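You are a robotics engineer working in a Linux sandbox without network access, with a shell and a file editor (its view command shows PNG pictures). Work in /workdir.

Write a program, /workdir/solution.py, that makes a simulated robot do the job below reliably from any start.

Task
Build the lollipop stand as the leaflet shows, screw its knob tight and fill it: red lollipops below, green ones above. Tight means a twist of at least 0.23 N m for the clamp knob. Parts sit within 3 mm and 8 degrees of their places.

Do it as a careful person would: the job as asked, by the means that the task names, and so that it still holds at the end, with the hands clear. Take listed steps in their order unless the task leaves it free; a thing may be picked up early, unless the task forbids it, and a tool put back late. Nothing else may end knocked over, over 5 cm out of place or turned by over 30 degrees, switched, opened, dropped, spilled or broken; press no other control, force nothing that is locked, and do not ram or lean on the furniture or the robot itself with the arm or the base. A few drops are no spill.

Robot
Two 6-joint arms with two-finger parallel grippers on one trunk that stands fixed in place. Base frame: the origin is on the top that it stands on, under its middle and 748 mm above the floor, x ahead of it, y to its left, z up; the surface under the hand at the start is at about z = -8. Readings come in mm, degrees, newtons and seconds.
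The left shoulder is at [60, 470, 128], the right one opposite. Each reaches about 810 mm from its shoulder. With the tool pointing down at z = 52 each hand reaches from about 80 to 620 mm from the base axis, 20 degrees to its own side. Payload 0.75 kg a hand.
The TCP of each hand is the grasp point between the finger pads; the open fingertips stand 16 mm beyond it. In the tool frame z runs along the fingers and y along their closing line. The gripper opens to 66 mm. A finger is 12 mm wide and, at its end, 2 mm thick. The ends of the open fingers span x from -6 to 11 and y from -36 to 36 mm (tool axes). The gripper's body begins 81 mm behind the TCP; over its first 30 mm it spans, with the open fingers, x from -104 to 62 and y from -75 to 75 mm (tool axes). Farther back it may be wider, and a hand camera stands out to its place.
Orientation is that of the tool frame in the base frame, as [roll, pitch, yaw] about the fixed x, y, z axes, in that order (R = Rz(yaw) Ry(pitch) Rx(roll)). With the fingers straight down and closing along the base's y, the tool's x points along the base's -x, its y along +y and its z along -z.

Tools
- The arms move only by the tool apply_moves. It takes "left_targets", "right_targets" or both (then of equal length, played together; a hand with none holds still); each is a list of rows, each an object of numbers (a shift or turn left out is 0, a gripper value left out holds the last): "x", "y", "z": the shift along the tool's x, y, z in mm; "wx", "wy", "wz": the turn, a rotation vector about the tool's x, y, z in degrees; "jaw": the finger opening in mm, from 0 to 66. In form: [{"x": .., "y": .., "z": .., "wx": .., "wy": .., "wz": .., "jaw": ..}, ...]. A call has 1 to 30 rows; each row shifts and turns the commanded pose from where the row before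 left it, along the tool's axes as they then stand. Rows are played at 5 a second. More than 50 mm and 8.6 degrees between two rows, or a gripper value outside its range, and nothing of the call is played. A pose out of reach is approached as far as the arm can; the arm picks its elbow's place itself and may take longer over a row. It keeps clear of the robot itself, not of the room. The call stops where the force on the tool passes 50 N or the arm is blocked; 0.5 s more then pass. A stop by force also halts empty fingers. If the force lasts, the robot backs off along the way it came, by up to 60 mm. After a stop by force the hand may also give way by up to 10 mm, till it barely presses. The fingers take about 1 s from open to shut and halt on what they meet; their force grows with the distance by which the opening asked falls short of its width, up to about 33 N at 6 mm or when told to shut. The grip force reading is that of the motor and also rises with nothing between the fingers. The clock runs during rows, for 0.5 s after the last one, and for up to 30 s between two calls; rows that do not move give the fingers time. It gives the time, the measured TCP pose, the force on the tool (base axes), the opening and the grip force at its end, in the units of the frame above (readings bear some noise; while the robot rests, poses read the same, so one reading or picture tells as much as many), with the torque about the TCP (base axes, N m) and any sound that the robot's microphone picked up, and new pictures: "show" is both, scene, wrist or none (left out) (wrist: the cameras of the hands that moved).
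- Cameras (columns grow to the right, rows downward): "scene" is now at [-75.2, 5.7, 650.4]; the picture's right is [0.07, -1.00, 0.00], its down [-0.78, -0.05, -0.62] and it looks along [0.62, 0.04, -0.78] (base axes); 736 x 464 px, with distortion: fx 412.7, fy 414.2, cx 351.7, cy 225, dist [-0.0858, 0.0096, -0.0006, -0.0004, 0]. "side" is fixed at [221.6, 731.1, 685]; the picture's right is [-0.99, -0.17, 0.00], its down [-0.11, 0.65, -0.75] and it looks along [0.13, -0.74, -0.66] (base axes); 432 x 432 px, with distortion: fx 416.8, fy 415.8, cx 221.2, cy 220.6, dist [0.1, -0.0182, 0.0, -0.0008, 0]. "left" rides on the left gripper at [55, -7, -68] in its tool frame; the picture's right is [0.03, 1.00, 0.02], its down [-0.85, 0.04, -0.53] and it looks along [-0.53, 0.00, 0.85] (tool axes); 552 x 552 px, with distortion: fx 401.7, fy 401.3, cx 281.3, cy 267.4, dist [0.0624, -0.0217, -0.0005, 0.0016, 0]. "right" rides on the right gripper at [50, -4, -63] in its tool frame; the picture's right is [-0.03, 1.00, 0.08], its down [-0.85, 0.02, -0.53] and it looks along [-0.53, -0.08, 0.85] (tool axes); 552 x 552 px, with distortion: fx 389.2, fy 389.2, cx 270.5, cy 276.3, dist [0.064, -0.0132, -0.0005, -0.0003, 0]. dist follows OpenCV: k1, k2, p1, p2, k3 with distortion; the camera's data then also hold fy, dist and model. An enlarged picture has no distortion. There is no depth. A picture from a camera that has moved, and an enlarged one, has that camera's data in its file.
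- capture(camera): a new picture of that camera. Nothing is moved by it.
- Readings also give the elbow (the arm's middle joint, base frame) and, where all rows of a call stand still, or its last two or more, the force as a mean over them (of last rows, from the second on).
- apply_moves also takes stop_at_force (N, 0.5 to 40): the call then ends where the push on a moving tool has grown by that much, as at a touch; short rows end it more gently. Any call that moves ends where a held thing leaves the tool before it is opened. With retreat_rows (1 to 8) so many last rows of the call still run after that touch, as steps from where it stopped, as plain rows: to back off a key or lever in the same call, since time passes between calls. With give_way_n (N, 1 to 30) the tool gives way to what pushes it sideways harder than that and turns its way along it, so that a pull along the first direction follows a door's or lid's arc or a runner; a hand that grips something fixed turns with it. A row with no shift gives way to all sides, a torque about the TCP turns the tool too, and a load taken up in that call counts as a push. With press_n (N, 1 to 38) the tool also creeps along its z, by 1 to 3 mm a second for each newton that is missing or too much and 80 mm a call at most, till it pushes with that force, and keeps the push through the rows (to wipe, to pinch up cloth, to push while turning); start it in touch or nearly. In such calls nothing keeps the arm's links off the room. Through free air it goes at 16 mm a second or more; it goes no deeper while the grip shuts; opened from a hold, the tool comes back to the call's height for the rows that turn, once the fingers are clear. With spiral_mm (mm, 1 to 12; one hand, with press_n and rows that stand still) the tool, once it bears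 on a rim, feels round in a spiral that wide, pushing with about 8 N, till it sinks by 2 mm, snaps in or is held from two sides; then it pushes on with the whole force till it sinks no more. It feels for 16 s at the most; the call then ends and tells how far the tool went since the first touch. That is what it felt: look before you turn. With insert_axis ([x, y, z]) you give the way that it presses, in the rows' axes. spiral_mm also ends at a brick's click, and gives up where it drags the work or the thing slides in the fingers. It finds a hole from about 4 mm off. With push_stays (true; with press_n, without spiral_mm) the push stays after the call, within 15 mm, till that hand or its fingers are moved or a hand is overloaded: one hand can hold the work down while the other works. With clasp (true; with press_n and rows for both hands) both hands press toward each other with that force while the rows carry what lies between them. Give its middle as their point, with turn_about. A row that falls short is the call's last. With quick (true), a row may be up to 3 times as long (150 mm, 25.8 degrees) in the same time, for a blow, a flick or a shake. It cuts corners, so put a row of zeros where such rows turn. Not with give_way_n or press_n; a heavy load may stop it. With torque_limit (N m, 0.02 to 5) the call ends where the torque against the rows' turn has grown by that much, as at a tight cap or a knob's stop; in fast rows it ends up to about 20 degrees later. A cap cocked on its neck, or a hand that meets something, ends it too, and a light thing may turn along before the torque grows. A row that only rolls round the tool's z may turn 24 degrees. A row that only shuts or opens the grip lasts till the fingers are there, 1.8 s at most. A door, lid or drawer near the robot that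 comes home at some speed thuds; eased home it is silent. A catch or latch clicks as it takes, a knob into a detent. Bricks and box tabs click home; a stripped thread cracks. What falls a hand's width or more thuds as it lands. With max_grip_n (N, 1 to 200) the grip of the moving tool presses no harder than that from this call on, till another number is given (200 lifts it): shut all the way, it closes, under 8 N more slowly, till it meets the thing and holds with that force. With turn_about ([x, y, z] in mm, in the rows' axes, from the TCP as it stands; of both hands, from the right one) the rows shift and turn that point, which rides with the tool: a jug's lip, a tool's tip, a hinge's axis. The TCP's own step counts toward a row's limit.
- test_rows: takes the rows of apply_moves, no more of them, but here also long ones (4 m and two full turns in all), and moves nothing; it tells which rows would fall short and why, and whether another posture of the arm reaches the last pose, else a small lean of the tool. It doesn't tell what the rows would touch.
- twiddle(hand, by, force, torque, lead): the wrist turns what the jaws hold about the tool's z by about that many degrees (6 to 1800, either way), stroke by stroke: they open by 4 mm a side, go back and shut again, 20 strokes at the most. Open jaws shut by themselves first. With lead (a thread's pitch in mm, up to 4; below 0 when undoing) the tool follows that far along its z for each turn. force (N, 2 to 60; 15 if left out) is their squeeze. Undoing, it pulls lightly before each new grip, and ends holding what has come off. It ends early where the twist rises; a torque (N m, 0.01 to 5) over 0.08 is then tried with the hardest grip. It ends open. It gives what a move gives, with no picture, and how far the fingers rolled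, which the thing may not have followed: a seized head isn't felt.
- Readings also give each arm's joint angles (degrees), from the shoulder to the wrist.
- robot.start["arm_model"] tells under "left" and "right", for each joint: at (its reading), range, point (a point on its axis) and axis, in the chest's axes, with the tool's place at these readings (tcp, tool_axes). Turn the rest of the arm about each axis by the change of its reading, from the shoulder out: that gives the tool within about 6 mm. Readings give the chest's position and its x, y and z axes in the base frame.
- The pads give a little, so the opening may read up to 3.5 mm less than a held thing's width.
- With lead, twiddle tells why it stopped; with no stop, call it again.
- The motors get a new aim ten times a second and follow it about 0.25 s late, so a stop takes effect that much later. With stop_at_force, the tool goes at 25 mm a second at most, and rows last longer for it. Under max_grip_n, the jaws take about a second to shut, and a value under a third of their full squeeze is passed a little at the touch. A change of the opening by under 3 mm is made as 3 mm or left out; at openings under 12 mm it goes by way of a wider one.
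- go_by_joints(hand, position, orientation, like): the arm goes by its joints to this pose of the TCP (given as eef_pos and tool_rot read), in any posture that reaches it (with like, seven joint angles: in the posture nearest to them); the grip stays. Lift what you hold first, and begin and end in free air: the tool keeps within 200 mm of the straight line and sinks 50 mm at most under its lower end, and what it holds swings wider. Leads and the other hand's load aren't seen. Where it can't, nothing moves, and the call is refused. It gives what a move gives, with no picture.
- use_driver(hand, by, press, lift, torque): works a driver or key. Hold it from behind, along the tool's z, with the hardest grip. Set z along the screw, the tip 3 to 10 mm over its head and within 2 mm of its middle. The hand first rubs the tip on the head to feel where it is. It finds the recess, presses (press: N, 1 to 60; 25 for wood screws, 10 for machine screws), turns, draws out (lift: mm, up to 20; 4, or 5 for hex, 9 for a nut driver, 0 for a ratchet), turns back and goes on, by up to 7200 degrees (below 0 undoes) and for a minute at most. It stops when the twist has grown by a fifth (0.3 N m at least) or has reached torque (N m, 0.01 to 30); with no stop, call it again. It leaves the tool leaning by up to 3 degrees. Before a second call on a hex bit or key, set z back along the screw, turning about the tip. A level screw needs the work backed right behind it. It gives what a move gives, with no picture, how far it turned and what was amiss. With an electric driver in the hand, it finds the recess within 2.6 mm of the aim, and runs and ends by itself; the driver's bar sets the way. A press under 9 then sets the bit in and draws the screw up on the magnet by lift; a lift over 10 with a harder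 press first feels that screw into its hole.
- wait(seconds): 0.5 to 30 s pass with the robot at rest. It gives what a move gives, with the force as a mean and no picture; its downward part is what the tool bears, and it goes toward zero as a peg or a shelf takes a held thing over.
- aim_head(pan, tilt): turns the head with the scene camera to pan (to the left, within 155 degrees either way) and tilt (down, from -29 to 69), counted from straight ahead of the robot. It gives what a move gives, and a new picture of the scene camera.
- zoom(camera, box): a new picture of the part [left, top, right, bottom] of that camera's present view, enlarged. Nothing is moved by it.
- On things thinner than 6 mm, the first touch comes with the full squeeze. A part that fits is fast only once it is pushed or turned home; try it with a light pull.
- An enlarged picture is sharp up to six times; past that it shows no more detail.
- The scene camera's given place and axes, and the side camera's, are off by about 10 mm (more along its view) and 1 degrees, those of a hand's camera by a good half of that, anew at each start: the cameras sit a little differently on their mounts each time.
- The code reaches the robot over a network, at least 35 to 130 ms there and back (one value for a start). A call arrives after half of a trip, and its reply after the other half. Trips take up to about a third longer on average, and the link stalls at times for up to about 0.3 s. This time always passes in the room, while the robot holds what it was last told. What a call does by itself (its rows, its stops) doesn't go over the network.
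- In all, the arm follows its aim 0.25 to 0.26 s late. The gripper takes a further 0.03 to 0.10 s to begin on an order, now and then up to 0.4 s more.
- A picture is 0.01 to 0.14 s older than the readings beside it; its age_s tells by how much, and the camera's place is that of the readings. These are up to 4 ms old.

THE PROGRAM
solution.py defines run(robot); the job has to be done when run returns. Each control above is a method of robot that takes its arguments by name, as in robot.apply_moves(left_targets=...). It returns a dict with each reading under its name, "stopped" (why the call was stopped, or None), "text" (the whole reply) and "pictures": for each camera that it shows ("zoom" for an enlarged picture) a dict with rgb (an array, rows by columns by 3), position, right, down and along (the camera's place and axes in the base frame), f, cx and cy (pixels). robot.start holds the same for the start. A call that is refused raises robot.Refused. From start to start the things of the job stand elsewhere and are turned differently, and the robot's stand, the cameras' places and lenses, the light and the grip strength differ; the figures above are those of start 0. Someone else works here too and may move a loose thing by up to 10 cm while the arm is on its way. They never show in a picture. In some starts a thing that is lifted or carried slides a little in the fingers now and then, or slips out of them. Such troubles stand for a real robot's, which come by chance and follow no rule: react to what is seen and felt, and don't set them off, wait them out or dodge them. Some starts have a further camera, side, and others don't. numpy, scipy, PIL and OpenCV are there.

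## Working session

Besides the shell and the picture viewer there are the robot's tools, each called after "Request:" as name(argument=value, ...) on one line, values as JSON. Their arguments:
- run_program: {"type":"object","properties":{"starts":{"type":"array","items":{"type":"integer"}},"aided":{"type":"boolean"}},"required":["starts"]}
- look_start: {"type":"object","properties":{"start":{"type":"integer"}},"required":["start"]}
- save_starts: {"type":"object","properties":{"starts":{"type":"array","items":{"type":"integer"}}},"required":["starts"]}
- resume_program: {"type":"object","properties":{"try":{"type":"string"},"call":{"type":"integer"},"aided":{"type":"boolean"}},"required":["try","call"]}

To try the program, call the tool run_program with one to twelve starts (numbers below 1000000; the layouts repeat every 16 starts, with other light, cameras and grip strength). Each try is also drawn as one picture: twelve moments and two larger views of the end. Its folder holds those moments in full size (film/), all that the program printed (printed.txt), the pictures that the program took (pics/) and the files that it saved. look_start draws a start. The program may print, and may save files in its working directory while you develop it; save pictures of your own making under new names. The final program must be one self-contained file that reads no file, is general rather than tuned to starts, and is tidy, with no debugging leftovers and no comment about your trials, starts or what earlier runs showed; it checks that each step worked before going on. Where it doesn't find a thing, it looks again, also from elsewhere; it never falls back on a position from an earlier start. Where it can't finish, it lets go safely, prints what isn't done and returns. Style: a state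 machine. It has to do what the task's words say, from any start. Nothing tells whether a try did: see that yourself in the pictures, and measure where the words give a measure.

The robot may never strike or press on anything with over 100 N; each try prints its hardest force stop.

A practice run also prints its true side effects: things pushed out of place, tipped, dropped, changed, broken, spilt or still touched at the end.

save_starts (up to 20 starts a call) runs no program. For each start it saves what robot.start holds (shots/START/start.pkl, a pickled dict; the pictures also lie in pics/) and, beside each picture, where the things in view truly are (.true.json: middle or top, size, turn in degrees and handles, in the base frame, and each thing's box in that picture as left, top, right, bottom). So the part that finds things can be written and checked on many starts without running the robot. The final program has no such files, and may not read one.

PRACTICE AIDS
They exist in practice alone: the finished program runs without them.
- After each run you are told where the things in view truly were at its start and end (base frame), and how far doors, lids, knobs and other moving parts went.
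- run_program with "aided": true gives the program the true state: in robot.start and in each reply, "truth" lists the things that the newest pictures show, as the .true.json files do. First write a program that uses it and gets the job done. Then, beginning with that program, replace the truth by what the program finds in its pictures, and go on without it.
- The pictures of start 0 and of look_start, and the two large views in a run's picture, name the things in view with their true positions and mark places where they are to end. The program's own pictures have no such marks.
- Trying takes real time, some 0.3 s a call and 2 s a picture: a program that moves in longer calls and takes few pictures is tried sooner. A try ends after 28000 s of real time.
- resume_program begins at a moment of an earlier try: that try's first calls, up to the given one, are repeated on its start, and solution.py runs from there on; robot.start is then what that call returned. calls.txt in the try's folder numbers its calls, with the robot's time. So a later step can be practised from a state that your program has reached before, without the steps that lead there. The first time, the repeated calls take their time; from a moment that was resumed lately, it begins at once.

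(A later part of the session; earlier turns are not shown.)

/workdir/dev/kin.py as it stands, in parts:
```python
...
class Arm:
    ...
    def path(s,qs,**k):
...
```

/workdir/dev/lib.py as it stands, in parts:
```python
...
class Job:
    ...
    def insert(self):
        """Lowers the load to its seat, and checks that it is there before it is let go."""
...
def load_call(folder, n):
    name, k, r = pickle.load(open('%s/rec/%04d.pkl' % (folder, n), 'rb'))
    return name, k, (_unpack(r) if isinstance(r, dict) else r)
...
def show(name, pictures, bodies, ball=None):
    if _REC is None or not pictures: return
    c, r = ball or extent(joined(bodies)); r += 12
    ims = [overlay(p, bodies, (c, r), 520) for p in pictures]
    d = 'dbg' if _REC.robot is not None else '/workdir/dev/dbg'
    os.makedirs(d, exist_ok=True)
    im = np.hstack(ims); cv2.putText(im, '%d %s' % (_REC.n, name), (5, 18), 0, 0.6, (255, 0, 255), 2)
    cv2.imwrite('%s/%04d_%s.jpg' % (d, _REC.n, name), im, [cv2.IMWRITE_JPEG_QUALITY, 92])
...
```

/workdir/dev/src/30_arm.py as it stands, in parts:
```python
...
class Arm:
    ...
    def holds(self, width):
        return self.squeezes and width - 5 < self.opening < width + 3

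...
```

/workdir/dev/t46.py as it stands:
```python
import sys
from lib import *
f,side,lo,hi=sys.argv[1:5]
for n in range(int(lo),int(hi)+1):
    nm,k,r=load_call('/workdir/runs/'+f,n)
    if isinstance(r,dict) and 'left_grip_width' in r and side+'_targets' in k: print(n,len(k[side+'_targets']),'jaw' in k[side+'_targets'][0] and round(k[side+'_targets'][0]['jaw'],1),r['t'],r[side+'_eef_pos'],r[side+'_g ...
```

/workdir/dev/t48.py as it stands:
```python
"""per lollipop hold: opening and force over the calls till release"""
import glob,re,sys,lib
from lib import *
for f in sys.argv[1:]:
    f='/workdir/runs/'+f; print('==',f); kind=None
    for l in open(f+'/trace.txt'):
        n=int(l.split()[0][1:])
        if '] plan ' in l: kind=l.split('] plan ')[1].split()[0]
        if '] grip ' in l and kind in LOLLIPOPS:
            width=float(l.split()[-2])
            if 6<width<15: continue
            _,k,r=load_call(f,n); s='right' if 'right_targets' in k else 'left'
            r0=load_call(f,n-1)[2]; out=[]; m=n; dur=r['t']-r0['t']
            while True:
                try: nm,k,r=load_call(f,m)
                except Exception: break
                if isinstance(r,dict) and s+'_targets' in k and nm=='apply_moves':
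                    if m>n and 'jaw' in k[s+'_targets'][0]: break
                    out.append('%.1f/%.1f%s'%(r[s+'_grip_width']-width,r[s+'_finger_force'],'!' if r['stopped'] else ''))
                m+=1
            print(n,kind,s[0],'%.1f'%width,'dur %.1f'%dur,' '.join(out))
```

```bash
cd /workdir/dev; cat devtools.py; python3 - <<'E'
import sys; sys.path.insert(0,'/workdir/dev')
from lib import *
seen=set()
for n in range(1,270):
    nm,k,r=load_call('/workdir/runs/047_start119',n)
    if nm not in seen:
        seen.add(nm); print(n,nm,[x for x in r.keys()][:8], r['text'][:200].replace('\n',' | '))
E
grep -n "grip\|STATE" ../runs/047_start119/trace.txt; grep -n "grip\|STATE" ../runs/047_start166/trace.txt;  grep -n "grip" ../runs/047_start162/trace.txt
```

```text
# ---- development aids (never part of the final program)
import os, pickle, time, sys, traceback
np.set_printoptions(precision=2, suppress=True, linewidth=220)
cv2.setNumThreads(1)
_REC = None
def trace(*a):
    s = ' '.join(('%.2f' % x) if isinstance(x, (float, np.floating)) else str(x) for x in a).replace('np.float64', '').replace('np.int64', '')
    if _REC is None or _REC.robot is None: print('[%s]' % (_REC.n if _REC else ''), s)
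    else:
        with open('trace.txt', 'a') as f: f.write('[%d t%.0f c%.0f] %s\n' % (_REC.n, _REC.t, time.process_time(), s))
def _pack(r):
    r = dict(r); r['pictures'] = {k: dict(p, rgb=cv2.imencode('.png', np.ascontiguousarray(p['rgb']), [cv2.IMWRITE_PNG_COMPRESSION, 1])[1]) for k, p in (r.get('pictures') or {}).items()}
    return r
def _unpack(r):
    r = dict(r); r['pictures'] = {k: dict(p, rgb=cv2.imdecode(p['rgb'], 1)) for k, p in r['pictures'].items()}
    return r
def load_call(folder, n):
    name, k, r = pickle.load(open('%s/rec/%04d.pkl' % (folder, n), 'rb'))
    return name, k, (_unpack(r) if isinstance(r, dict) else r)
class EndOfRecord(BaseException): pass
class Recorder:
    """Records every call of the real robot, or replays a record (robot=None)."""
    def __init__(s, robot, folder='.', n=0):
        global _REC
        _REC = s; s.robot, s.folder, s.n, s.t = robot, folder, n, 0
        if robot is None:
            s.Refused = type('Refused', (Exception,), {}); s.start = load_call(folder, n)[2]
        else:
            os.makedirs('rec', exist_ok=True); s.Refused = robot.Refused; s.start = robot.start; s._save('start', {}, robot.start)
        s.last = s.start
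    def _save(s, name, k, r):
        pickle.dump((name, k, _pack(r) if isinstance(r, dict) else r), open('rec/%04d.pkl' % s.n, 'wb'))
    def __reduce__(s): return (int, ())
    def __getattr__(s, name):
        def call(**k):
            s.n += 1
            if s.robot is None:
                if not os.path.exists('%s/rec/%04d.pkl' % (s.folder, s.n)): raise EndOfRecord()
                nm, k0, r = load_call(s.folder, s.n)
                if nm != name: raise EndOfRecord('diverged at %d: %s for %s' % (s.n, name, nm))
                if isinstance(r, str): raise s.Refused(r)
            else:
                try: r = getattr(s.robot, name)(**k)
                except s.Refused as e:
                    s._save(name, k, str(e)); trace('REFUSED', name, e); raise
                s._save(name, k, r)
            s.t = r.get('t', s.t); s.last = r
            return r
        return call
class _P(pickle.Pickler):
    def persistent_id(s, o):
        if isinstance(o, Recorder): return ('robot',)
        if isinstance(o, type) and globals().get(o.__name__) is o: return ('class', o.__name__)
        if isinstance(o, list):
            for k, v in SHAPES.items():
                if v is o: return ('shape', k)
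        if o is RANDOM: return ('random',)
class _U(pickle.Unpickler):
    def persistent_load(s, p):
        return _REC if p[0] == 'robot' else RANDOM if p[0] == 'random' else SHAPES[p[1]] if p[0] == 'shape' else globals()[p[1]]
def snapshot(obj):
    if _REC is not None and _REC.robot is not None:
        _P(open('rec/state%04d.pkl' % _REC.n, 'wb')).dump((obj, RANDOM.bit_generator.state))
def restore(folder, n):
    obj, RANDOM.bit_generator.state = _U(open('%s/rec/state%04d.pkl' % (folder, n), 'rb')).load()
    return obj


NAMES={'large tier':'large tier','small tier':'small tier','spacer sleeve':'sleeve','clamp knob':'knob','lollipop stand foot':'foot','red lollipop':'red','green lollipop':'green','lollipop holder':'holder','leaflet':'leaflet'}
def truth_bodies(T, s=None):
    out=[]
    s = s or [t['size'][0] for t in T if t['name']=='large tier'][0]/150
    for t in T:
        k=NAMES[t['name']]; c=np.array([*t['centre'][:2],t['foot_top_z'][0]]); P=shift(c)@turn(Z*t['yaw']*DEG)
        if k=='leaflet':
            w=t['size'][0]/420; P=P@turn(Z*90*DEG)
            if P[0,0]<0: P=P@turn(Z*np.pi)
            out.append(Body(k,P@shift(-X*96.5*w),w))
        elif k in('red','green'): out.append(Body(k,shift(t['centre'])@shift(Z*4),s))
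        else: out.append(Body(k,P,s))
    return out


def overlay(p, bodies, crop=None, size=None, dots=True):
    im=np.ascontiguousarray(p.rgb[...,::-1]); k=1; o=np.zeros(2)
    if crop is not None:
        c,r=crop; u=p.pixels(np.asarray(c,float)); w=r*p.focal[0]/max(put(inv(p.pose),np.asarray(c,float))[2],1); k=size/2/w; o=u-w
        im=cv2.warpAffine(im,np.array([[k,0,-k*o[0]],[0,k,-k*o[1]]]),(size,size),flags=cv2.INTER_CUBIC)
    else: im=im.copy()
    C=Crowd(bodies)
    for b in bodies if dots else []:
        for s in b.solids:
            if not s.colour: continue
            P=b.outward(s.outline(b.inward(p.eye))[0]); P=P[~C.hides(p.eye,P)]
            for u in (p.pixels(P)-o)*k:
                if abs(u).max()<3000: cv2.circle(im,tuple(np.round(u*8).astype(int)),7,(255,255,0) if s.colour!='blue' else (0,255,255),-1,cv2.LINE_AA,3)
    return im


VERBOSE=False
def show(name, pictures, bodies, ball=None):
    if _REC is None or not pictures: return
    c, r = ball or extent(joined(bodies)); r += 12
    ims = [overlay(p, bodies, (c, r), 520) for p in pictures]
    d = 'dbg' if _REC.robot is not None else '/workdir/dev/dbg'
    os.makedirs(d, exist_ok=True)
    im = np.hstack(ims); cv2.putText(im, '%d %s' % (_REC.n, name), (5, 18), 0, 0.6, (255, 0, 255), 2)
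    cv2.imwrite('%s/%04d_%s.jpg' % (d, _REC.n, name), im, [cv2.IMWRITE_JPEG_QUALITY, 92])
def checkpoint(job): pass
def resume(robot, folder, n):
    Recorder(robot, n=n); job = restore('/workdir/runs/' + folder, n)
    for a in job.rig.arms:
        if not hasattr(a, 'nominal'): a.nominal = shift([60, 470 if a.side == 'left' else -470, 127.9])
        if 'left_eef_pos' in robot.start: a.note(robot.start)
    return job
def resume_any(robot, moments):
    """moments: (folder, n); picks the one whose recorded readings are those of robot.start"""
    def miss(m):
        n = m[1]
        while 'left_eef_pos' not in (r := load_call('/workdir/runs/' + m[0], n)[2]): n -= 1
        s = robot.start if 'left_eef_pos' in robot.start else robot.test_rows(left_targets=[{'x': 0}])
        return sum(norm(np.subtract(r[k], s[k])) for k in ('left_eef_pos', 'right_eef_pos')) if 'left_eef_pos' in s else 0
    here = os.path.basename(os.getcwd()).split('_')[-1]
    moments = [m for m in moments if m[0].split('_')[-1] == here]
    return resume(robot, *(moments[0] if len(moments) == 1 else min(moments, key=miss)))
1 aim_head ['stopped', 'text', 't', 'left_eef_pos', 'left_tool_rot', 'left_force', 'left_ft_torque', 'left_grip_width'] t: 1.3 | left_eef_pos: [304.2, 286.9, 284.0] | left_tool_rot: [179.5, -0.7, 180.0] | left_force: [-1.4, 1.5, -3.3] | left_ft_torque: [-0.18, -0.2, 0.03] | left_grip_width: 66.0 | left_finger_force: 0.1 | left_joint
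2 go_by_joints ['stopped', 'text', 't', 'left_eef_pos', 'left_tool_rot', 'left_force', 'left_ft_torque', 'left_grip_width'] t: 2.1 | left_eef_pos: [304.5, 287.2, 284.0] | left_tool_rot: [179.3, -0.6, 180.0] | left_force: [0.2, -0.4, -0.7] | left_ft_torque: [-0.04, 0.02, -0.04] | left_grip_width: 66.0 | left_finger_force: 0.2 | left_join
3 apply_moves ['stopped', 'text', 't', 'left_eef_pos', 'left_tool_rot', 'left_force', 'left_ft_torque', 'left_grip_width'] t: 3.9 | left_eef_pos: [259.7, 318.3, 358.6] | left_tool_rot: [-170.7, 11.9, -178.9] | left_force: [4.1, -3.5, 7.6] | left_ft_torque: [0.22, 0.17, 0.06] | left_grip_width: 66.0 | left_finger_force: 0.2 | left_joint
8 capture ['stopped', 'text', 'taken', 'truth', 'pictures'] taken
9 zoom ['stopped', 'text', '7.32 times; it has an f, cx and cy of its own', 'truth', 'pictures'] 7.32 times; it has an f, cx and cy of its own
18 test_rows ['stopped', 'text', 'every row is in reach', 'truth', 'pictures'] every row is in reach
32:[152 t178 c27] grip 25.40 25.71 3.10
41:[185 t236 c31] grip 23.40 25.20 19.40
49:[218 t288 c35] grip 26.10 25.98 2.50
57:[252 t348 c38] grip 25.20 25.20 3.30
33:[148 t171 c27] grip 23.00 23.02 3.10
41:[180 t229 c31] grip 24.10 23.25 2.40
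52:[221 t304 c34] grip 23.40 22.56 4.40
61:[251 t350 c37] grip 23.00 23.02 4.00
36:[154 t176 c27] grip 26.40 25.61 2.80
44:[186 t229 c30] grip 24.10 26.13 7.90
52:[218 t286 c33] grip 26.40 25.61 2.70
61:[254 t350 c38] grip 23.70 25.61 10.20
```

```bash
cd /workdir/dev; cat > x_g.py <<'E'
import numpy as np
def run(robot):
    S = SIDE
    st = {"t": robot.start["t"], "r": robot.start}
    out = []
    def say(r, tag=""):
        out.append("%s[%.1f] %.1f/%.1f%s" % (tag, r["t"] - st["t"], r[S + "_grip_width"], r[S + "_finger_force"], "!" if r["stopped"] else "")); st["r"] = r
        return r
    def go(*rows, **k):
        return say(robot.apply_moves(**{S + "_targets": list(rows)}, **k))
    def new(label):
        if out: print(" ".join(out))
        out.clear(); out.append(str(label) + ":"); st["t"] = st["r"]["t"]
    pan, tilt = robot.start["head pan, tilt"]
    def sample(n):
        for _ in range(n): say(robot.aim_head(pan=pan, tilt=tilt))
    def wait(n):
        for _ in range(n): say(robot.wait(seconds=0.5))
E
(echo 'SIDE="right"'; cat x_g.py; cat <<'E'
    new("idle"); sample(3); wait(2)
    for k in range(3):
        new("cap5 jaw0"); go({"x": 0.1, "jaw": 0}, max_grip_n=5); sample(12)
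        new("open"); go({"x": -0.1, "jaw": 41}); wait(1)
    for k in range(3):
        new("nocap 21"); go({"x": 0.1, "jaw": 21}, max_grip_n=200); sample(12)
        new("open"); go({"x": -0.1, "jaw": 41}); wait(1)
    new("")
E
) > ../solution.py
```

```text
(no output)
```

Request:
resume_program(try="047_start166", call=147, aided=true)

```text
start 166: the program ran to its end; ended at 275 s after 95 calls; force stops 0; side effects: none; picture: runs/048_start166/film.png
truly, at the start (base frame, mm): large tier middle [233.0, 160.0, 8.0], turned 170.0 degrees; small tier middle [204.0, -205.0, 8.0], turned 130.0 degrees; spacer sleeve middle [359.0, -303.0, 14.0], turned 18.0 degrees; red lollipop middle [505.0, 265.0, 2.0], turned -97.0 degrees; green lollipop middle [408.0, 185.0, 6.0], turned 12.0 degrees; green lollipop middle [196.0, -9.0, 2.0], turned -134.0 degrees; red lollipop middle [429.0, 67.0, 2.0], turned -43.0 degrees; green lollipop middle [557.0, -262.0, 2.0], turned 80.0 degrees; red lollipop middle [120.0, -5.0, 2.0], turned -4.0 degrees; green lollipop middle [405.0, -64.0, 2.0], turned -34.0 degrees; red lollipop middle [288.0, -303.0, 2.0], turned 174.0 degrees; clamp knob middle [371.0, -438.0, 8.0], turned -94.0 degrees; lollipop stand foot middle [329.0, -78.0, 66.0], turned -128.0 degrees; lollipop holder middle [400.0, 97.0, 15.0], turned -156.0 degrees; lollipop holder middle [432.0, -268.0, 12.0], turned -83.0 degrees; leaflet middle [689.0, -52.0, 136.0], turned -87.0 degrees
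truly, at the end (base frame, mm): large tier middle [233.0, 160.0, 8.0], turned 170.0 degrees; small tier middle [204.0, -205.0, 8.0], turned 130.0 degrees; spacer sleeve middle [359.0, -303.0, 14.0], turned 18.0 degrees; red lollipop middle [505.0, 265.0, 2.0], turned -97.0 degrees; green lollipop middle [408.0, 185.0, 6.0], turned 12.0 degrees; green lollipop middle [196.0, -9.0, 2.0], turned -134.0 degrees; red lollipop middle [429.0, 67.0, 2.0], turned -43.0 degrees; green lollipop middle [557.0, -262.0, 2.0], turned 80.0 degrees; red lollipop middle [120.0, -5.0, 2.0], turned -4.0 degrees; green lollipop middle [405.0, -64.0, 2.0], turned -34.0 degrees; red lollipop middle [287.0, -303.0, 2.0], turned 174.0 degrees; clamp knob middle [371.0, -438.0, 8.0], turned -94.0 degrees; lollipop holder middle [432.0, -268.0, 12.0], turned -83.0 degrees; lollipop stand foot middle [329.0, -78.0, 66.0], turned -128.0 degrees
idle: [1.1] 41.0/0.0 [2.2] 41.0/0.1 [3.3] 41.0/0.2 [4.4] 41.0/0.2 [5.4] 41.0/0.0
cap5 jaw0: [2.0] 23.0/3.1 [3.1] 23.0/3.1 [4.1] 23.0/3.1 [5.2] 23.0/3.5 [6.3] 23.0/3.2 [7.3] 23.0/3.9 [8.4] 23.0/3.2 [9.5] 23.0/3.0 [10.5] 23.0/3.4 [11.6] 23.0/3.7 [12.7] 23.0/2.9 [13.8] 23.0/3.4 [14.8] 23.0/3.3
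open: [1.0] 41.0/0.1 [2.1] 41.0/0.0
cap5 jaw0: [2.0] 22.3/6.3 [3.1] 22.3/6.0 [4.2] 22.3/6.0 [5.2] 22.3/5.3 [6.3] 22.3/6.4 [7.4] 22.3/6.2 [8.4] 22.3/6.3 [9.5] 22.3/5.9 [10.6] 22.3/5.7 [11.7] 22.3/5.9 [12.7] 22.3/5.7 [13.8] 22.3/6.2 [14.9] 22.3/6.2
open: [0.9] 40.3/0.1 [2.0] 40.3/0.0
cap5 jaw0: [2.5] 22.3/7.0 [3.5] 22.3/7.0 [4.6] 22.3/6.6 [5.7] 22.3/6.5 [6.8] 22.3/6.6 [7.8] 22.3/6.1 [8.9] 22.3/6.8 [10.0] 22.3/6.2 [11.0] 22.3/6.4 [12.1] 22.3/6.5 [13.2] 22.3/6.1 [14.3] 22.3/6.6 [15.4] 22.3/6.8
open: [1.2] 41.4/0.1 [2.3] 41.4/0.0
nocap 21: [1.6] 22.3/7.5 [2.7] 22.3/8.0 [3.8] 22.3/7.8 [4.9] 22.3/7.7 [5.9] 22.3/7.7 [7.0] 22.3/7.0 [8.1] 22.3/7.6 [9.1] 22.3/8.0 [10.2] 22.3/7.7 [11.3] 22.3/8.0 [12.4] 22.3/6.9 [13.4] 22.3/7.3 [14.5] 22.3/7.7
open: [1.0] 41.4/0.1 [2.0] 41.4/0.0
nocap 21: [1.7] 22.3/7.7 [2.8] 22.3/7.8 [3.8] 22.3/8.2 [4.9] 22.3/7.7 [5.9] 22.3/7.6 [7.0] 22.3/7.8 [8.1] 22.3/7.5 [9.2] 22.3/7.6 [10.3] 22.3/7.7 [11.4] 22.3/8.1 [12.5] 22.3/8.2 [13.5] 22.3/7.3 [14.6] 22.3/7.8
open: [1.2] 41.4/0.0 [2.2] 41.4/0.0
nocap 21: [1.0] 21.6/12.5 [2.1] 22.3/8.4 [3.1] 22.3/8.7 [4.2] 22.3/7.5 [5.3] 22.3/7.6 [6.4] 22.3/8.5 [7.4] 22.3/8.6 [8.5] 22.3/7.8 [9.6] 22.3/8.8 [10.6] 22.3/8.3 [11.7] 22.3/8.0 [12.8] 22.3/8.4 [13.8] 22.3/8.3
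open: [1.2] 41.0/0.0 [2.3] 41.0/0.1
```

```bash
cd /workdir/dev; (echo 'SIDE="right"'; cat x_g.py; cat <<'E'
    W = 25.7
    for k in range(8):
        new("steps"); go({"jaw": W + 6 + 0.3 * k}, max_grip_n=200)
        goal = W + 2
        while goal > W - 3:
            r = go({"jaw": goal})
            if r[S + "_finger_force"] > 1.5: break
            goal -= 1
            go({"jaw": goal + 4.4})
        go({"z": -6}, {"z": -6}); go({"z": 6}, {"z": 6})
        go({"jaw": 42})
    new("")
E
) > ../solution.py
```

```text
(no output)
```

Request:
resume_program(try="047_start119", call=151, aided=true)

```text
start 119: the program ran to its end; ended at 292 s after 104 calls; force stops 1, the hardest at 52 N; side effects: ls red broken; picture: runs/049_start119/film.png
truly, at the start (base frame, mm): large tier middle [157.0, 258.0, 9.0], turned 68.0 degrees; small tier middle [284.0, -103.0, 9.0], turned -99.0 degrees; spacer sleeve middle [307.0, -244.0, 16.0], turned 158.0 degrees; red lollipop middle [404.0, 244.0, 22.0], turned -49.0 degrees; green lollipop middle [359.0, 86.0, 3.0], turned 37.0 degrees; green lollipop middle [369.0, 479.0, 3.0], turned -77.0 degrees; red lollipop middle [464.0, 319.0, 3.0], turned -117.0 degrees; green lollipop middle [86.0, -43.0, 3.0], turned 24.0 degrees; red lollipop middle [371.0, 66.0, 9.0], turned -73.0 degrees; green lollipop middle [392.0, -253.0, 3.0], turned 154.0 degrees; red lollipop middle [263.0, -352.0, 3.0], turned -124.0 degrees; clamp knob middle [193.0, -109.0, 9.0], turned 174.0 degrees; lollipop stand foot middle [277.0, 44.0, 74.0], turned -124.0 degrees; lollipop holder middle [415.0, -163.0, 18.0], turned -70.0 degrees; lollipop holder middle [374.0, 254.0, 14.0], turned -85.0 degrees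; leaflet middle [634.0, 155.0, 133.0], turned -81.0 degrees
truly, at the end (base frame, mm): large tier middle [157.0, 258.0, 9.0], turned 68.0 degrees; small tier middle [284.0, -103.0, 9.0], turned -99.0 degrees; spacer sleeve middle [307.0, -244.0, 16.0], turned 158.0 degrees; red lollipop middle [404.0, 244.0, 22.0], turned -49.0 degrees; green lollipop middle [359.0, 86.0, 3.0], turned 37.0 degrees; green lollipop middle [369.0, 479.0, 3.0], turned -77.0 degrees; red lollipop middle [464.0, 319.0, 3.0], turned -117.0 degrees; green lollipop middle [86.0, -43.0, 3.0], turned 24.0 degrees; red lollipop middle [371.0, 66.0, 9.0], turned -73.0 degrees; green lollipop middle [392.0, -253.0, 3.0], turned 154.0 degrees; red lollipop middle [260.0, -354.0, 3.0], turned -124.0 degrees; clamp knob middle [193.0, -109.0, 9.0], turned 174.0 degrees; lollipop holder middle [415.0, -163.0, 18.0], turned -70.0 degrees; lollipop holder middle [374.0, 254.0, 14.0], turned -85.0 degrees; lollipop stand foot middle [277.0, 44.0, 74.0], turned -124.0 degrees
steps: [1.0] 32.0/0.0 [2.0] 27.9/0.0 [3.3] 30.9/0.1 [4.2] 27.0/0.1 [5.5] 30.0/0.1 [6.7] 24.6/3.7 [7.7] 24.4/3.7 [8.7] 24.4/3.7 [9.7] 42.4/0.1
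steps: [1.0] 32.4/0.1 [2.0] 27.4/0.0 [3.3] 31.5/0.0 [4.2] 26.5/0.1 [5.6] 30.6/0.0 [6.5] 25.7/0.8 [7.8] 28.9/0.2 [8.8] 23.9/19.9 [9.7] 24.8/0.1! [10.7] 22.4/0.1 [13.0] 39.6/0.0
steps: [0.9] 32.6/0.1 [1.9] 27.6/0.1 [3.2] 30.9/0.1 [4.0] 27.0/0.0 [4.8] 30.0/0.1 [5.6] 26.0/0.0 [7.3] 28.9/0.0 [8.1] 25.0/0.2 [9.4] 27.0/0.0 [10.7] 24.1/0.1 [11.5] 26.9/0.0 [12.5] 27.0/0.1 [13.4] 24.2/0.1 [15.7] 39.3/0.1
steps: [1.0] 32.2/0.1 [2.0] 27.3/0.0 [3.7] 31.3/0.1 [4.7] 26.3/0.1 [5.5] 29.4/0.1 [6.3] 25.4/0.0 [7.6] 29.4/0.3 [8.4] 24.4/0.1 [9.2] 28.3/0.1 [10.2] 23.4/0.0 [11.5] 27.4/0.1 [12.4] 27.4/0.0 [13.9] 26.9/0.0! [15.5] 39.5/0.1
steps: [1.0] 32.5/0.0 [2.0] 27.6/0.0 [2.8] 31.5/0.0 [3.6] 26.5/0.0 [4.9] 30.6/0.0 [5.7] 25.5/0.0 [7.0] 29.4/0.0 [8.0] 24.4/0.1 [9.3] 28.3/0.0 [10.3] 23.4/0.1 [11.5] 27.4/0.1 [12.5] 27.4/0.0 [13.5] 27.4/0.1 [14.9] 42.4/0.1
steps: [1.4] 33.4/0.0 [2.4] 27.4/0.1 [3.2] 31.5/0.0 [4.0] 26.4/0.1 [5.3] 30.4/0.0 [6.3] 25.4/0.0 [7.5] 29.4/0.2 [8.5] 24.4/0.0 [9.8] 28.3/0.0 [10.8] 23.4/0.0 [12.1] 27.4/0.0 [13.1] 27.4/0.0 [14.1] 27.4/0.0 [15.5] 42.4/0.1
steps: [1.0] 33.4/0.1 [2.0] 27.4/0.0 [2.8] 31.5/0.0 [4.0] 26.4/0.2 [5.3] 30.4/0.1 [6.2] 25.4/0.0 [8.4] 29.4/0.0 [9.4] 24.4/0.1 [10.7] 28.3/0.1 [11.6] 23.4/0.0 [12.9] 27.4/0.0 [13.9] 27.4/0.1 [14.9] 27.4/0.1 [15.9] 42.4/0.0
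steps: [1.0] 33.4/0.0 [2.0] 27.4/0.1 [2.8] 31.5/0.0 [3.7] 26.4/0.0 [5.1] 30.4/0.1 [6.0] 25.4/0.0 [7.3] 29.4/0.1 [8.3] 24.4/0.1 [10.0] 28.3/0.1 [11.0] 23.4/0.1 [11.8] 27.4/0.0 [12.8] 27.4/0.2 [13.8] 27.4/0.1 [14.8] 42.4/0.1
```

```bash
cd /workdir/dev; export OMP_NUM_THREADS=1; python3 t48.py $(cd ../runs; ls -d 033_* 034_* 042_*) > /tmp/holds.txt 2>&1; python3 - <<'E'
import numpy as np
rows={}
for l in open('/tmp/holds.txt'):
    if l.startswith('=='): f=l.split('/')[-1].strip(); rows[f]=[]; continue
    p=l.split()
    if len(p)<8: continue
    w=float(p[3]); d=float(p[5]); v=[tuple(map(float,x.strip('!').split('/'))) for x in p[6:]]
    rows[f].append((w,d,p[2],v[min(2,len(v)-1)]))
for f,r in sorted(rows.items(), key=lambda kv: np.mean([x[0] for x in kv[1]])):
    print(f, '%.1f'%np.mean([x[0] for x in r]), ' '.join('%s%.1f/%.0f'%(x[2],*x[3]) for x in r))
E
```

```text
042_start160 22.8 l1.2/1 l0.8/1 r1.3/4 r1.6/3 r0.1/3 l2.3/1 l1.3/4 l0.6/4
042_start166 23.0 l1.3/2 l0.9/2 r0.0/4 l0.6/3
034_start139 23.1 r-0.7/4 l0.8/4 r-1.0/6 r-0.3/5 l-0.3/5 r-0.3/4 r-1.0/6 l-0.3/4 l0.8/4
034_start13 23.2 l-0.3/4 l1.1/5 l0.1/6 r-0.3/5 r1.4/4 l-0.6/6 r0.8/6 l1.1/4 r0.1/4
033_start1 23.4 r-0.2/4 l-0.5/5 r0.1/6 l-0.5/5 l-0.5/5 l1.0/4 l0.7/3 l-0.2/3 l1.0/4 r0.4/5
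033_start113 23.5 l-0.1/4 r0.2/5 l-0.4/6 r0.8/5 l0.5/7 r-0.1/4 r0.5/5 l1.1/5 l1.1/4 l-0.1/4 r-0.4/7 r-0.1/4
034_start137 23.6 r-0.9/6 r1.6/4 l-0.4/7 r1.5/5 r1.6/4 r0.2/6 l0.2/5 r0.6/4 l0.6/5 r-0.2/6 r-0.4/7 l-0.0/5
033_start115 23.6 r1.7/3 r1.7/3 l0.7/4 l0.3/5 r0.0/4 r0.2/4 r0.2/3 l-0.2/6 r-0.4/6
034_start131 23.6 r1.2/4 r0.8/6 l0.1/4 l-0.4/6 r0.1/6 l0.3/3 r-0.4/7 l1.2/6 r0.1/4 l1.2/6
033_start105 23.7 r0.7/4 r0.7/6 l-0.5/6 r-0.1/5 r0.3/4 l-0.1/4 l0.3/4 r0.3/4 l0.7/5 r0.3/3
034_start115 23.7 r1.0/5 l0.7/4 r1.6/3 l0.3/6 l0.3/4 r1.6/4 l1.2/6 r0.2/3 l0.0/4 r-0.2/6 l0.2/4 l0.2/3
033_start14 23.8 l0.4/3 r0.9/6 r0.8/6 r0.9/4 l0.9/4 l0.1/5 r0.1/5 r1.2/5
042_start165 23.9 l-0.1/2 r-0.3/3 l1.1/1 l0.1/2 l1.3/3 l0.3/4 r0.1/2 r0.1/2 l0.2/2 l1.4/2 l0.1/2
034_start136 24.0 r-0.7/4 l-0.5/3 r-1.1/5 r0.6/5 l-0.1/4 r-0.7/4 r-0.7/5 l0.8/4 l-0.9/6 l-1.1/5 r1.0/4
034_start15 24.2 l-0.7/3 l-0.5/5 l-1.4/4 l-1.3/3 r-1.8/4 r-1.4/5 r0.1/4 l0.4/4 r-1.8/4
042_start15 24.2 l-0.4/2 l1.2/1 l-0.6/4 l0.1/2 r-0.1/2 r-0.4/2 r1.1/3 l0.4/3 l-0.6/2 l-0.3/3
042_start164 24.8 r0.2/3 l2.1/2 l0.2/2 r0.2/2 r0.2/3 l0.5/2 r0.2/3 l0.5/2 l-25.0/26 l1.2/2 r0.2/2
042_start172 24.9 l0.8/3 r0.2/4 r2.2/2 l2.3/2 l2.3/1 l1.9/5 r1.9/4 r1.0/4 r1.9/3 r0.4/3 l1.0/3 l0.2/4
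033_start124 24.9 r0.2/3 r0.4/3 r-0.4/5 l-0.8/5 r-0.8/5 l-1.0/6 l-0.6/4 r0.0/5 r-1.1/6 l-0.4/5 r0.4/4 r0.0/6
042_start119 25.6 l-25.6/19 r-0.5/2 l0.1/2 l1.6/1 r-0.6/2 l0.3/3 l-1.1/3 r-1.6/3 l0.4/2 r-0.8/2 l-4.2/2 r0.5/2 r-0.5/2 l-0.4/2
034_start119 25.6 l-0.7/4 l0.1/4 l-0.5/3 r-2.3/3 l-0.7/3 l-1.8/4 l-1.2/3 l-2.8/5 r-2.2/3 l-1.5/4 l-0.1/4 r0.8/3
033_start138 25.7 l1.8/5 r1.5/5 r0.3/4 l-0.3/6 l0.8/6 l0.2/3 r0.3/4 r0.5/4 l0.3/4 l-0.3/6
033_start154 25.7 l1.0/5 l0.6/5 r1.4/5 r-0.2/4 r0.0/4 l0.0/5 l0.4/4 r1.0/5 r0.1/4 l0.8/4 l0.0/4
042_start162 26.0 r-0.5/2 r-0.6/2 l-0.6/2 l-1.8/3 r-0.2/2 r1.0/3 l-0.7/2 r-5.3/3 r-0.2/2 l-0.8/3
```

```bash
cd /workdir/dev; cat >> x_g.py <<'E'
    import cv2
    ims = []
    def pic():
        ims.append(cv2.resize(robot.zoom(camera=S, box=[150, 100, 410, 360])["pictures"]["zoom"]["rgb"][..., ::-1], (480, 480)))
        rows = [np.hstack((ims + [0 * ims[0]] * 3)[i:i + 3]) for i in range(0, len(ims), 3)]
        cv2.imwrite("m.png", np.vstack(rows))
E
(echo 'SIDE="right"'; cat x_g.py; cat <<'E'
    W = 25.7
    new("a"); go({"jaw": 29}, max_grip_n=200); pic()
    go({"jaw": 0}, max_grip_n=5); pic()
    go({"jaw": 0}, max_grip_n=10); pic()
    go({"jaw": 0}, max_grip_n=200); pic()
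    wait(2)
    go({"jaw": 30}); pic()
    go({"jaw": 0}, max_grip_n=3); pic()
    new("")
E
) > ../solution.py
```

```text
(no output)
```

Request:
resume_program(try="047_start119", call=151, aided=true)

```text
start 119: the program ran to its end; ended at 188 s after 14 calls; force stops 0; side effects: ls red broken; ls red is still touched; picture: runs/050_start119/film.png
truly, at the start (base frame, mm): large tier middle [157.0, 258.0, 9.0], turned 68.0 degrees; small tier middle [284.0, -103.0, 9.0], turned -99.0 degrees; spacer sleeve middle [307.0, -244.0, 16.0], turned 158.0 degrees; red lollipop middle [404.0, 244.0, 22.0], turned -49.0 degrees; green lollipop middle [359.0, 86.0, 3.0], turned 37.0 degrees; green lollipop middle [369.0, 479.0, 3.0], turned -77.0 degrees; red lollipop middle [464.0, 319.0, 3.0], turned -117.0 degrees; green lollipop middle [86.0, -43.0, 3.0], turned 24.0 degrees; red lollipop middle [371.0, 66.0, 9.0], turned -73.0 degrees; green lollipop middle [392.0, -253.0, 3.0], turned 154.0 degrees; red lollipop middle [263.0, -352.0, 3.0], turned -124.0 degrees; clamp knob middle [193.0, -109.0, 9.0], turned 174.0 degrees; lollipop stand foot middle [277.0, 44.0, 74.0], turned -124.0 degrees; lollipop holder middle [415.0, -163.0, 18.0], turned -70.0 degrees; lollipop holder middle [374.0, 254.0, 14.0], turned -85.0 degrees; leaflet middle [634.0, 155.0, 133.0], turned -81.0 degrees
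truly, at the end (base frame, mm): large tier middle [157.0, 258.0, 9.0], turned 68.0 degrees; small tier middle [284.0, -103.0, 9.0], turned -99.0 degrees; spacer sleeve middle [307.0, -244.0, 16.0], turned 158.0 degrees; red lollipop middle [404.0, 244.0, 22.0], turned -49.0 degrees; green lollipop middle [359.0, 86.0, 3.0], turned 37.0 degrees; green lollipop middle [369.0, 479.0, 3.0], turned -77.0 degrees; red lollipop middle [464.0, 319.0, 3.0], turned -117.0 degrees; green lollipop middle [86.0, -43.0, 3.0], turned 24.0 degrees; red lollipop middle [371.0, 66.0, 9.0], turned -73.0 degrees; green lollipop middle [392.0, -253.0, 3.0], turned 154.0 degrees; red lollipop middle [264.0, -352.0, 3.0], turned -125.0 degrees; clamp knob middle [193.0, -109.0, 9.0], turned 174.0 degrees; lollipop holder middle [415.0, -163.0, 18.0], turned -70.0 degrees; lollipop holder middle [374.0, 254.0, 14.0], turned -85.0 degrees; lollipop stand foot middle [277.0, 44.0, 74.0], turned -124.0 degrees
a: [1.0] 29.0/0.0 [2.6] 23.9/2.7 [4.0] 21.1/8.9 [5.1] 11.4/30.5 [6.3] 10.1/31.9 [7.3] 10.1/31.6 [8.9] 30.2/0.2 [11.1] 11.8/2.8
```

View /workdir/runs/050_start119/m.png

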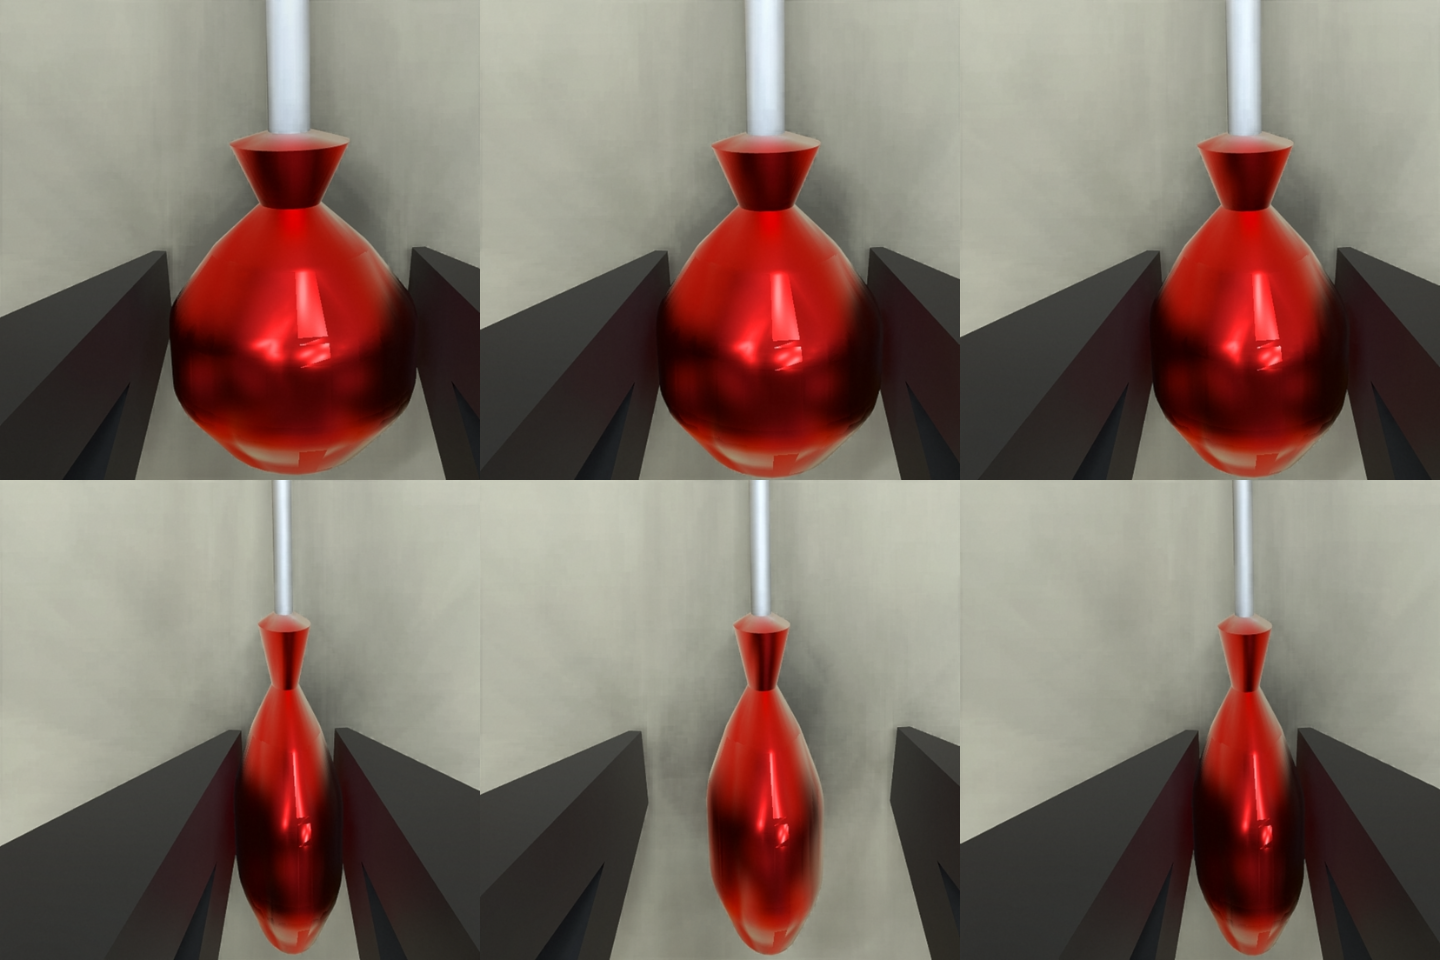

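```bash
cd /workdir/dev; python3 t46.py 047_start119 right 148 152; python3 - <<'E'
import sys; sys.path.insert(0,'/workdir/dev')
from lib import *
r=load_call('/workdir/runs/047_start119',151)[2]; print(r['right_tool_rot'])
E
sed -i 's|"!" if r\["stopped"\] else ""))|("!" if r["stopped"] else "") + (" z%.1f" % r[S + "_eef_pos"][2] if Z else "")))|' x_g.py
(echo 'SIDE="right"; Z=1'; cat x_g.py; cat <<'E'
    from scipy.spatial.transform import Rotation
    up = Rotation.from_euler("xyz", robot.start[S + "_tool_rot"], True).as_matrix()[2]
    def rise(h, n): return go(*[dict(zip("xyz", (up * h / n).round(1).tolist()))] * n)
    for w in (28, 27, 26, 26, 25, 25, 26):
        new(w); rise(20, 4); go({"jaw": w}, max_grip_n=200); rise(-10, 4); rise(-10, 4); wait(1)
        rise(20, 4); 
        if w < 28: pic()
        rise(-10, 4); rise(-10, 4); go({"jaw": 36})
    new("")
E
) > ../solution.py
```

```text
148 14 False 172.0 [287.7, -373.2, 69.7] 43.9 0.1 [7.0, 3.1, -0.3]  
150 9 False 174.5 [288.2, -373.7, 25.4] 43.9 0.1 [0.1, 1.3, 4.6]  
151 7 False 176.5 [287.6, -374.3, 13.9] 43.9 0.1 [1.0, 1.4, 4.1]  
152 1 24.1 178.3 [287.1, -374.0, 13.3] 25.4 3.1 [-1.5, -0.9, 1.8]  
[-179.4, -1.1, 140.2]
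```

Request:
resume_program(try="047_start119", call=151, aided=true)

```text
start 119: the program ran to its end; ended at 261 s after 69 calls; force stops 0; side effects: ls red broken; picture: runs/051_start119/film.png
truly, at the start (base frame, mm): large tier middle [157.0, 258.0, 9.0], turned 68.0 degrees; small tier middle [284.0, -103.0, 9.0], turned -99.0 degrees; spacer sleeve middle [307.0, -244.0, 16.0], turned 158.0 degrees; red lollipop middle [404.0, 244.0, 22.0], turned -49.0 degrees; green lollipop middle [359.0, 86.0, 3.0], turned 37.0 degrees; green lollipop middle [369.0, 479.0, 3.0], turned -77.0 degrees; red lollipop middle [464.0, 319.0, 3.0], turned -117.0 degrees; green lollipop middle [86.0, -43.0, 3.0], turned 24.0 degrees; red lollipop middle [371.0, 66.0, 9.0], turned -73.0 degrees; green lollipop middle [392.0, -253.0, 3.0], turned 154.0 degrees; red lollipop middle [263.0, -352.0, 3.0], turned -124.0 degrees; clamp knob middle [193.0, -109.0, 9.0], turned 174.0 degrees; lollipop stand foot middle [277.0, 44.0, 74.0], turned -124.0 degrees; lollipop holder middle [415.0, -163.0, 18.0], turned -70.0 degrees; lollipop holder middle [374.0, 254.0, 14.0], turned -85.0 degrees; leaflet middle [634.0, 155.0, 133.0], turned -81.0 degrees
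truly, at the end (base frame, mm): large tier middle [157.0, 258.0, 9.0], turned 68.0 degrees; small tier middle [284.0, -103.0, 9.0], turned -99.0 degrees; spacer sleeve middle [307.0, -244.0, 16.0], turned 158.0 degrees; red lollipop middle [404.0, 244.0, 22.0], turned -49.0 degrees; green lollipop middle [359.0, 86.0, 3.0], turned 37.0 degrees; green lollipop middle [369.0, 479.0, 3.0], turned -77.0 degrees; red lollipop middle [464.0, 319.0, 3.0], turned -117.0 degrees; green lollipop middle [86.0, -43.0, 3.0], turned 24.0 degrees; red lollipop middle [371.0, 66.0, 9.0], turned -73.0 degrees; green lollipop middle [392.0, -253.0, 3.0], turned 154.0 degrees; red lollipop middle [254.0, -353.0, 8.0], turned -130.0 degrees; clamp knob middle [193.0, -109.0, 9.0], turned 174.0 degrees; lollipop holder middle [415.0, -163.0, 18.0], turned -70.0 degrees; lollipop holder middle [374.0, 254.0, 14.0], turned -85.0 degrees; lollipop stand foot middle [277.0, 44.0, 74.0], turned -124.0 degrees
28: [1.6] 43.9/0.1 z27.3 [2.6] 27.9/0.0 z28.5 [4.0] 27.9/0.1 z24.7 [5.4] 27.9/0.1 z14.5 [6.5] 27.9/0.1 z14.5 [7.9] 27.9/0.0 z27.8 [9.2] 27.9/0.1 z24.7 [10.6] 27.9/0.1 z14.8 [12.1] 36.0/0.2 z14.7
27: [1.3] 36.0/0.1 z28.3 [2.3] 27.0/0.1 z29.4 [3.7] 27.0/0.1 z24.9 [5.1] 27.0/0.0 z14.2 [6.2] 27.0/0.1 z14.2 [7.6] 27.0/0.0 z27.5 [9.1] 27.0/0.5 z25.1 [10.5] 27.0/0.0 z14.7 [11.9] 36.0/0.0 z14.7
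26: [1.3] 36.0/0.1 z27.5 [2.3] 26.0/0.1 z28.0 [3.7] 26.1/0.3 z24.7 [5.1] 26.3/1.0 z15.4 [6.2] 26.3/0.3 z15.3 [7.6] 26.3/0.3 z27.5 [9.1] 26.3/1.4 z24.6 [10.5] 26.3/0.6 z15.3 [11.9] 36.1/0.1 z15.2
26: [1.4] 36.1/0.0 z27.4 [2.4] 26.3/0.1 z27.8 [3.8] 26.3/0.5 z24.5 [5.7] 26.3/0.1 z14.7 [6.7] 26.3/0.0 z14.7 [8.1] 26.3/0.1 z28.2 [9.6] 26.3/0.3 z24.1 [11.0] 26.3/0.1 z15.0 [12.4] 36.1/0.1 z14.9
25: [1.4] 36.1/0.0 z27.9 [2.4] 25.2/0.1 z28.3 [3.8] 25.2/0.1 z24.8 [5.2] 25.2/0.0 z15.7 [6.3] 25.2/0.0 z15.7 [7.6] 25.2/0.0 z28.3 [9.2] 25.2/0.0 z24.7 [10.6] 25.2/0.1 z15.4 [12.0] 36.1/0.0 z15.3
25: [1.4] 36.1/0.1 z28.2 [2.4] 25.2/0.1 z28.7 [3.7] 25.2/0.2 z24.5 [5.1] 25.2/0.1 z14.6 [6.2] 25.2/0.0 z14.6 [7.6] 25.2/0.0 z27.9 [9.1] 25.2/0.1 z24.8 [10.5] 25.2/0.1 z14.7 [11.9] 36.1/0.0 z14.7
26: [1.4] 36.1/0.1 z27.6 [2.4] 26.3/0.1 z28.7 [3.8] 26.3/0.1 z25.1 [5.2] 26.3/0.0 z15.2 [6.2] 26.3/0.0 z15.2 [7.6] 26.3/0.1 z27.4 [9.2] 26.3/0.0 z24.3 [10.6] 26.3/0.1 z15.3 [12.0] 36.1/0.0 z15.2
```

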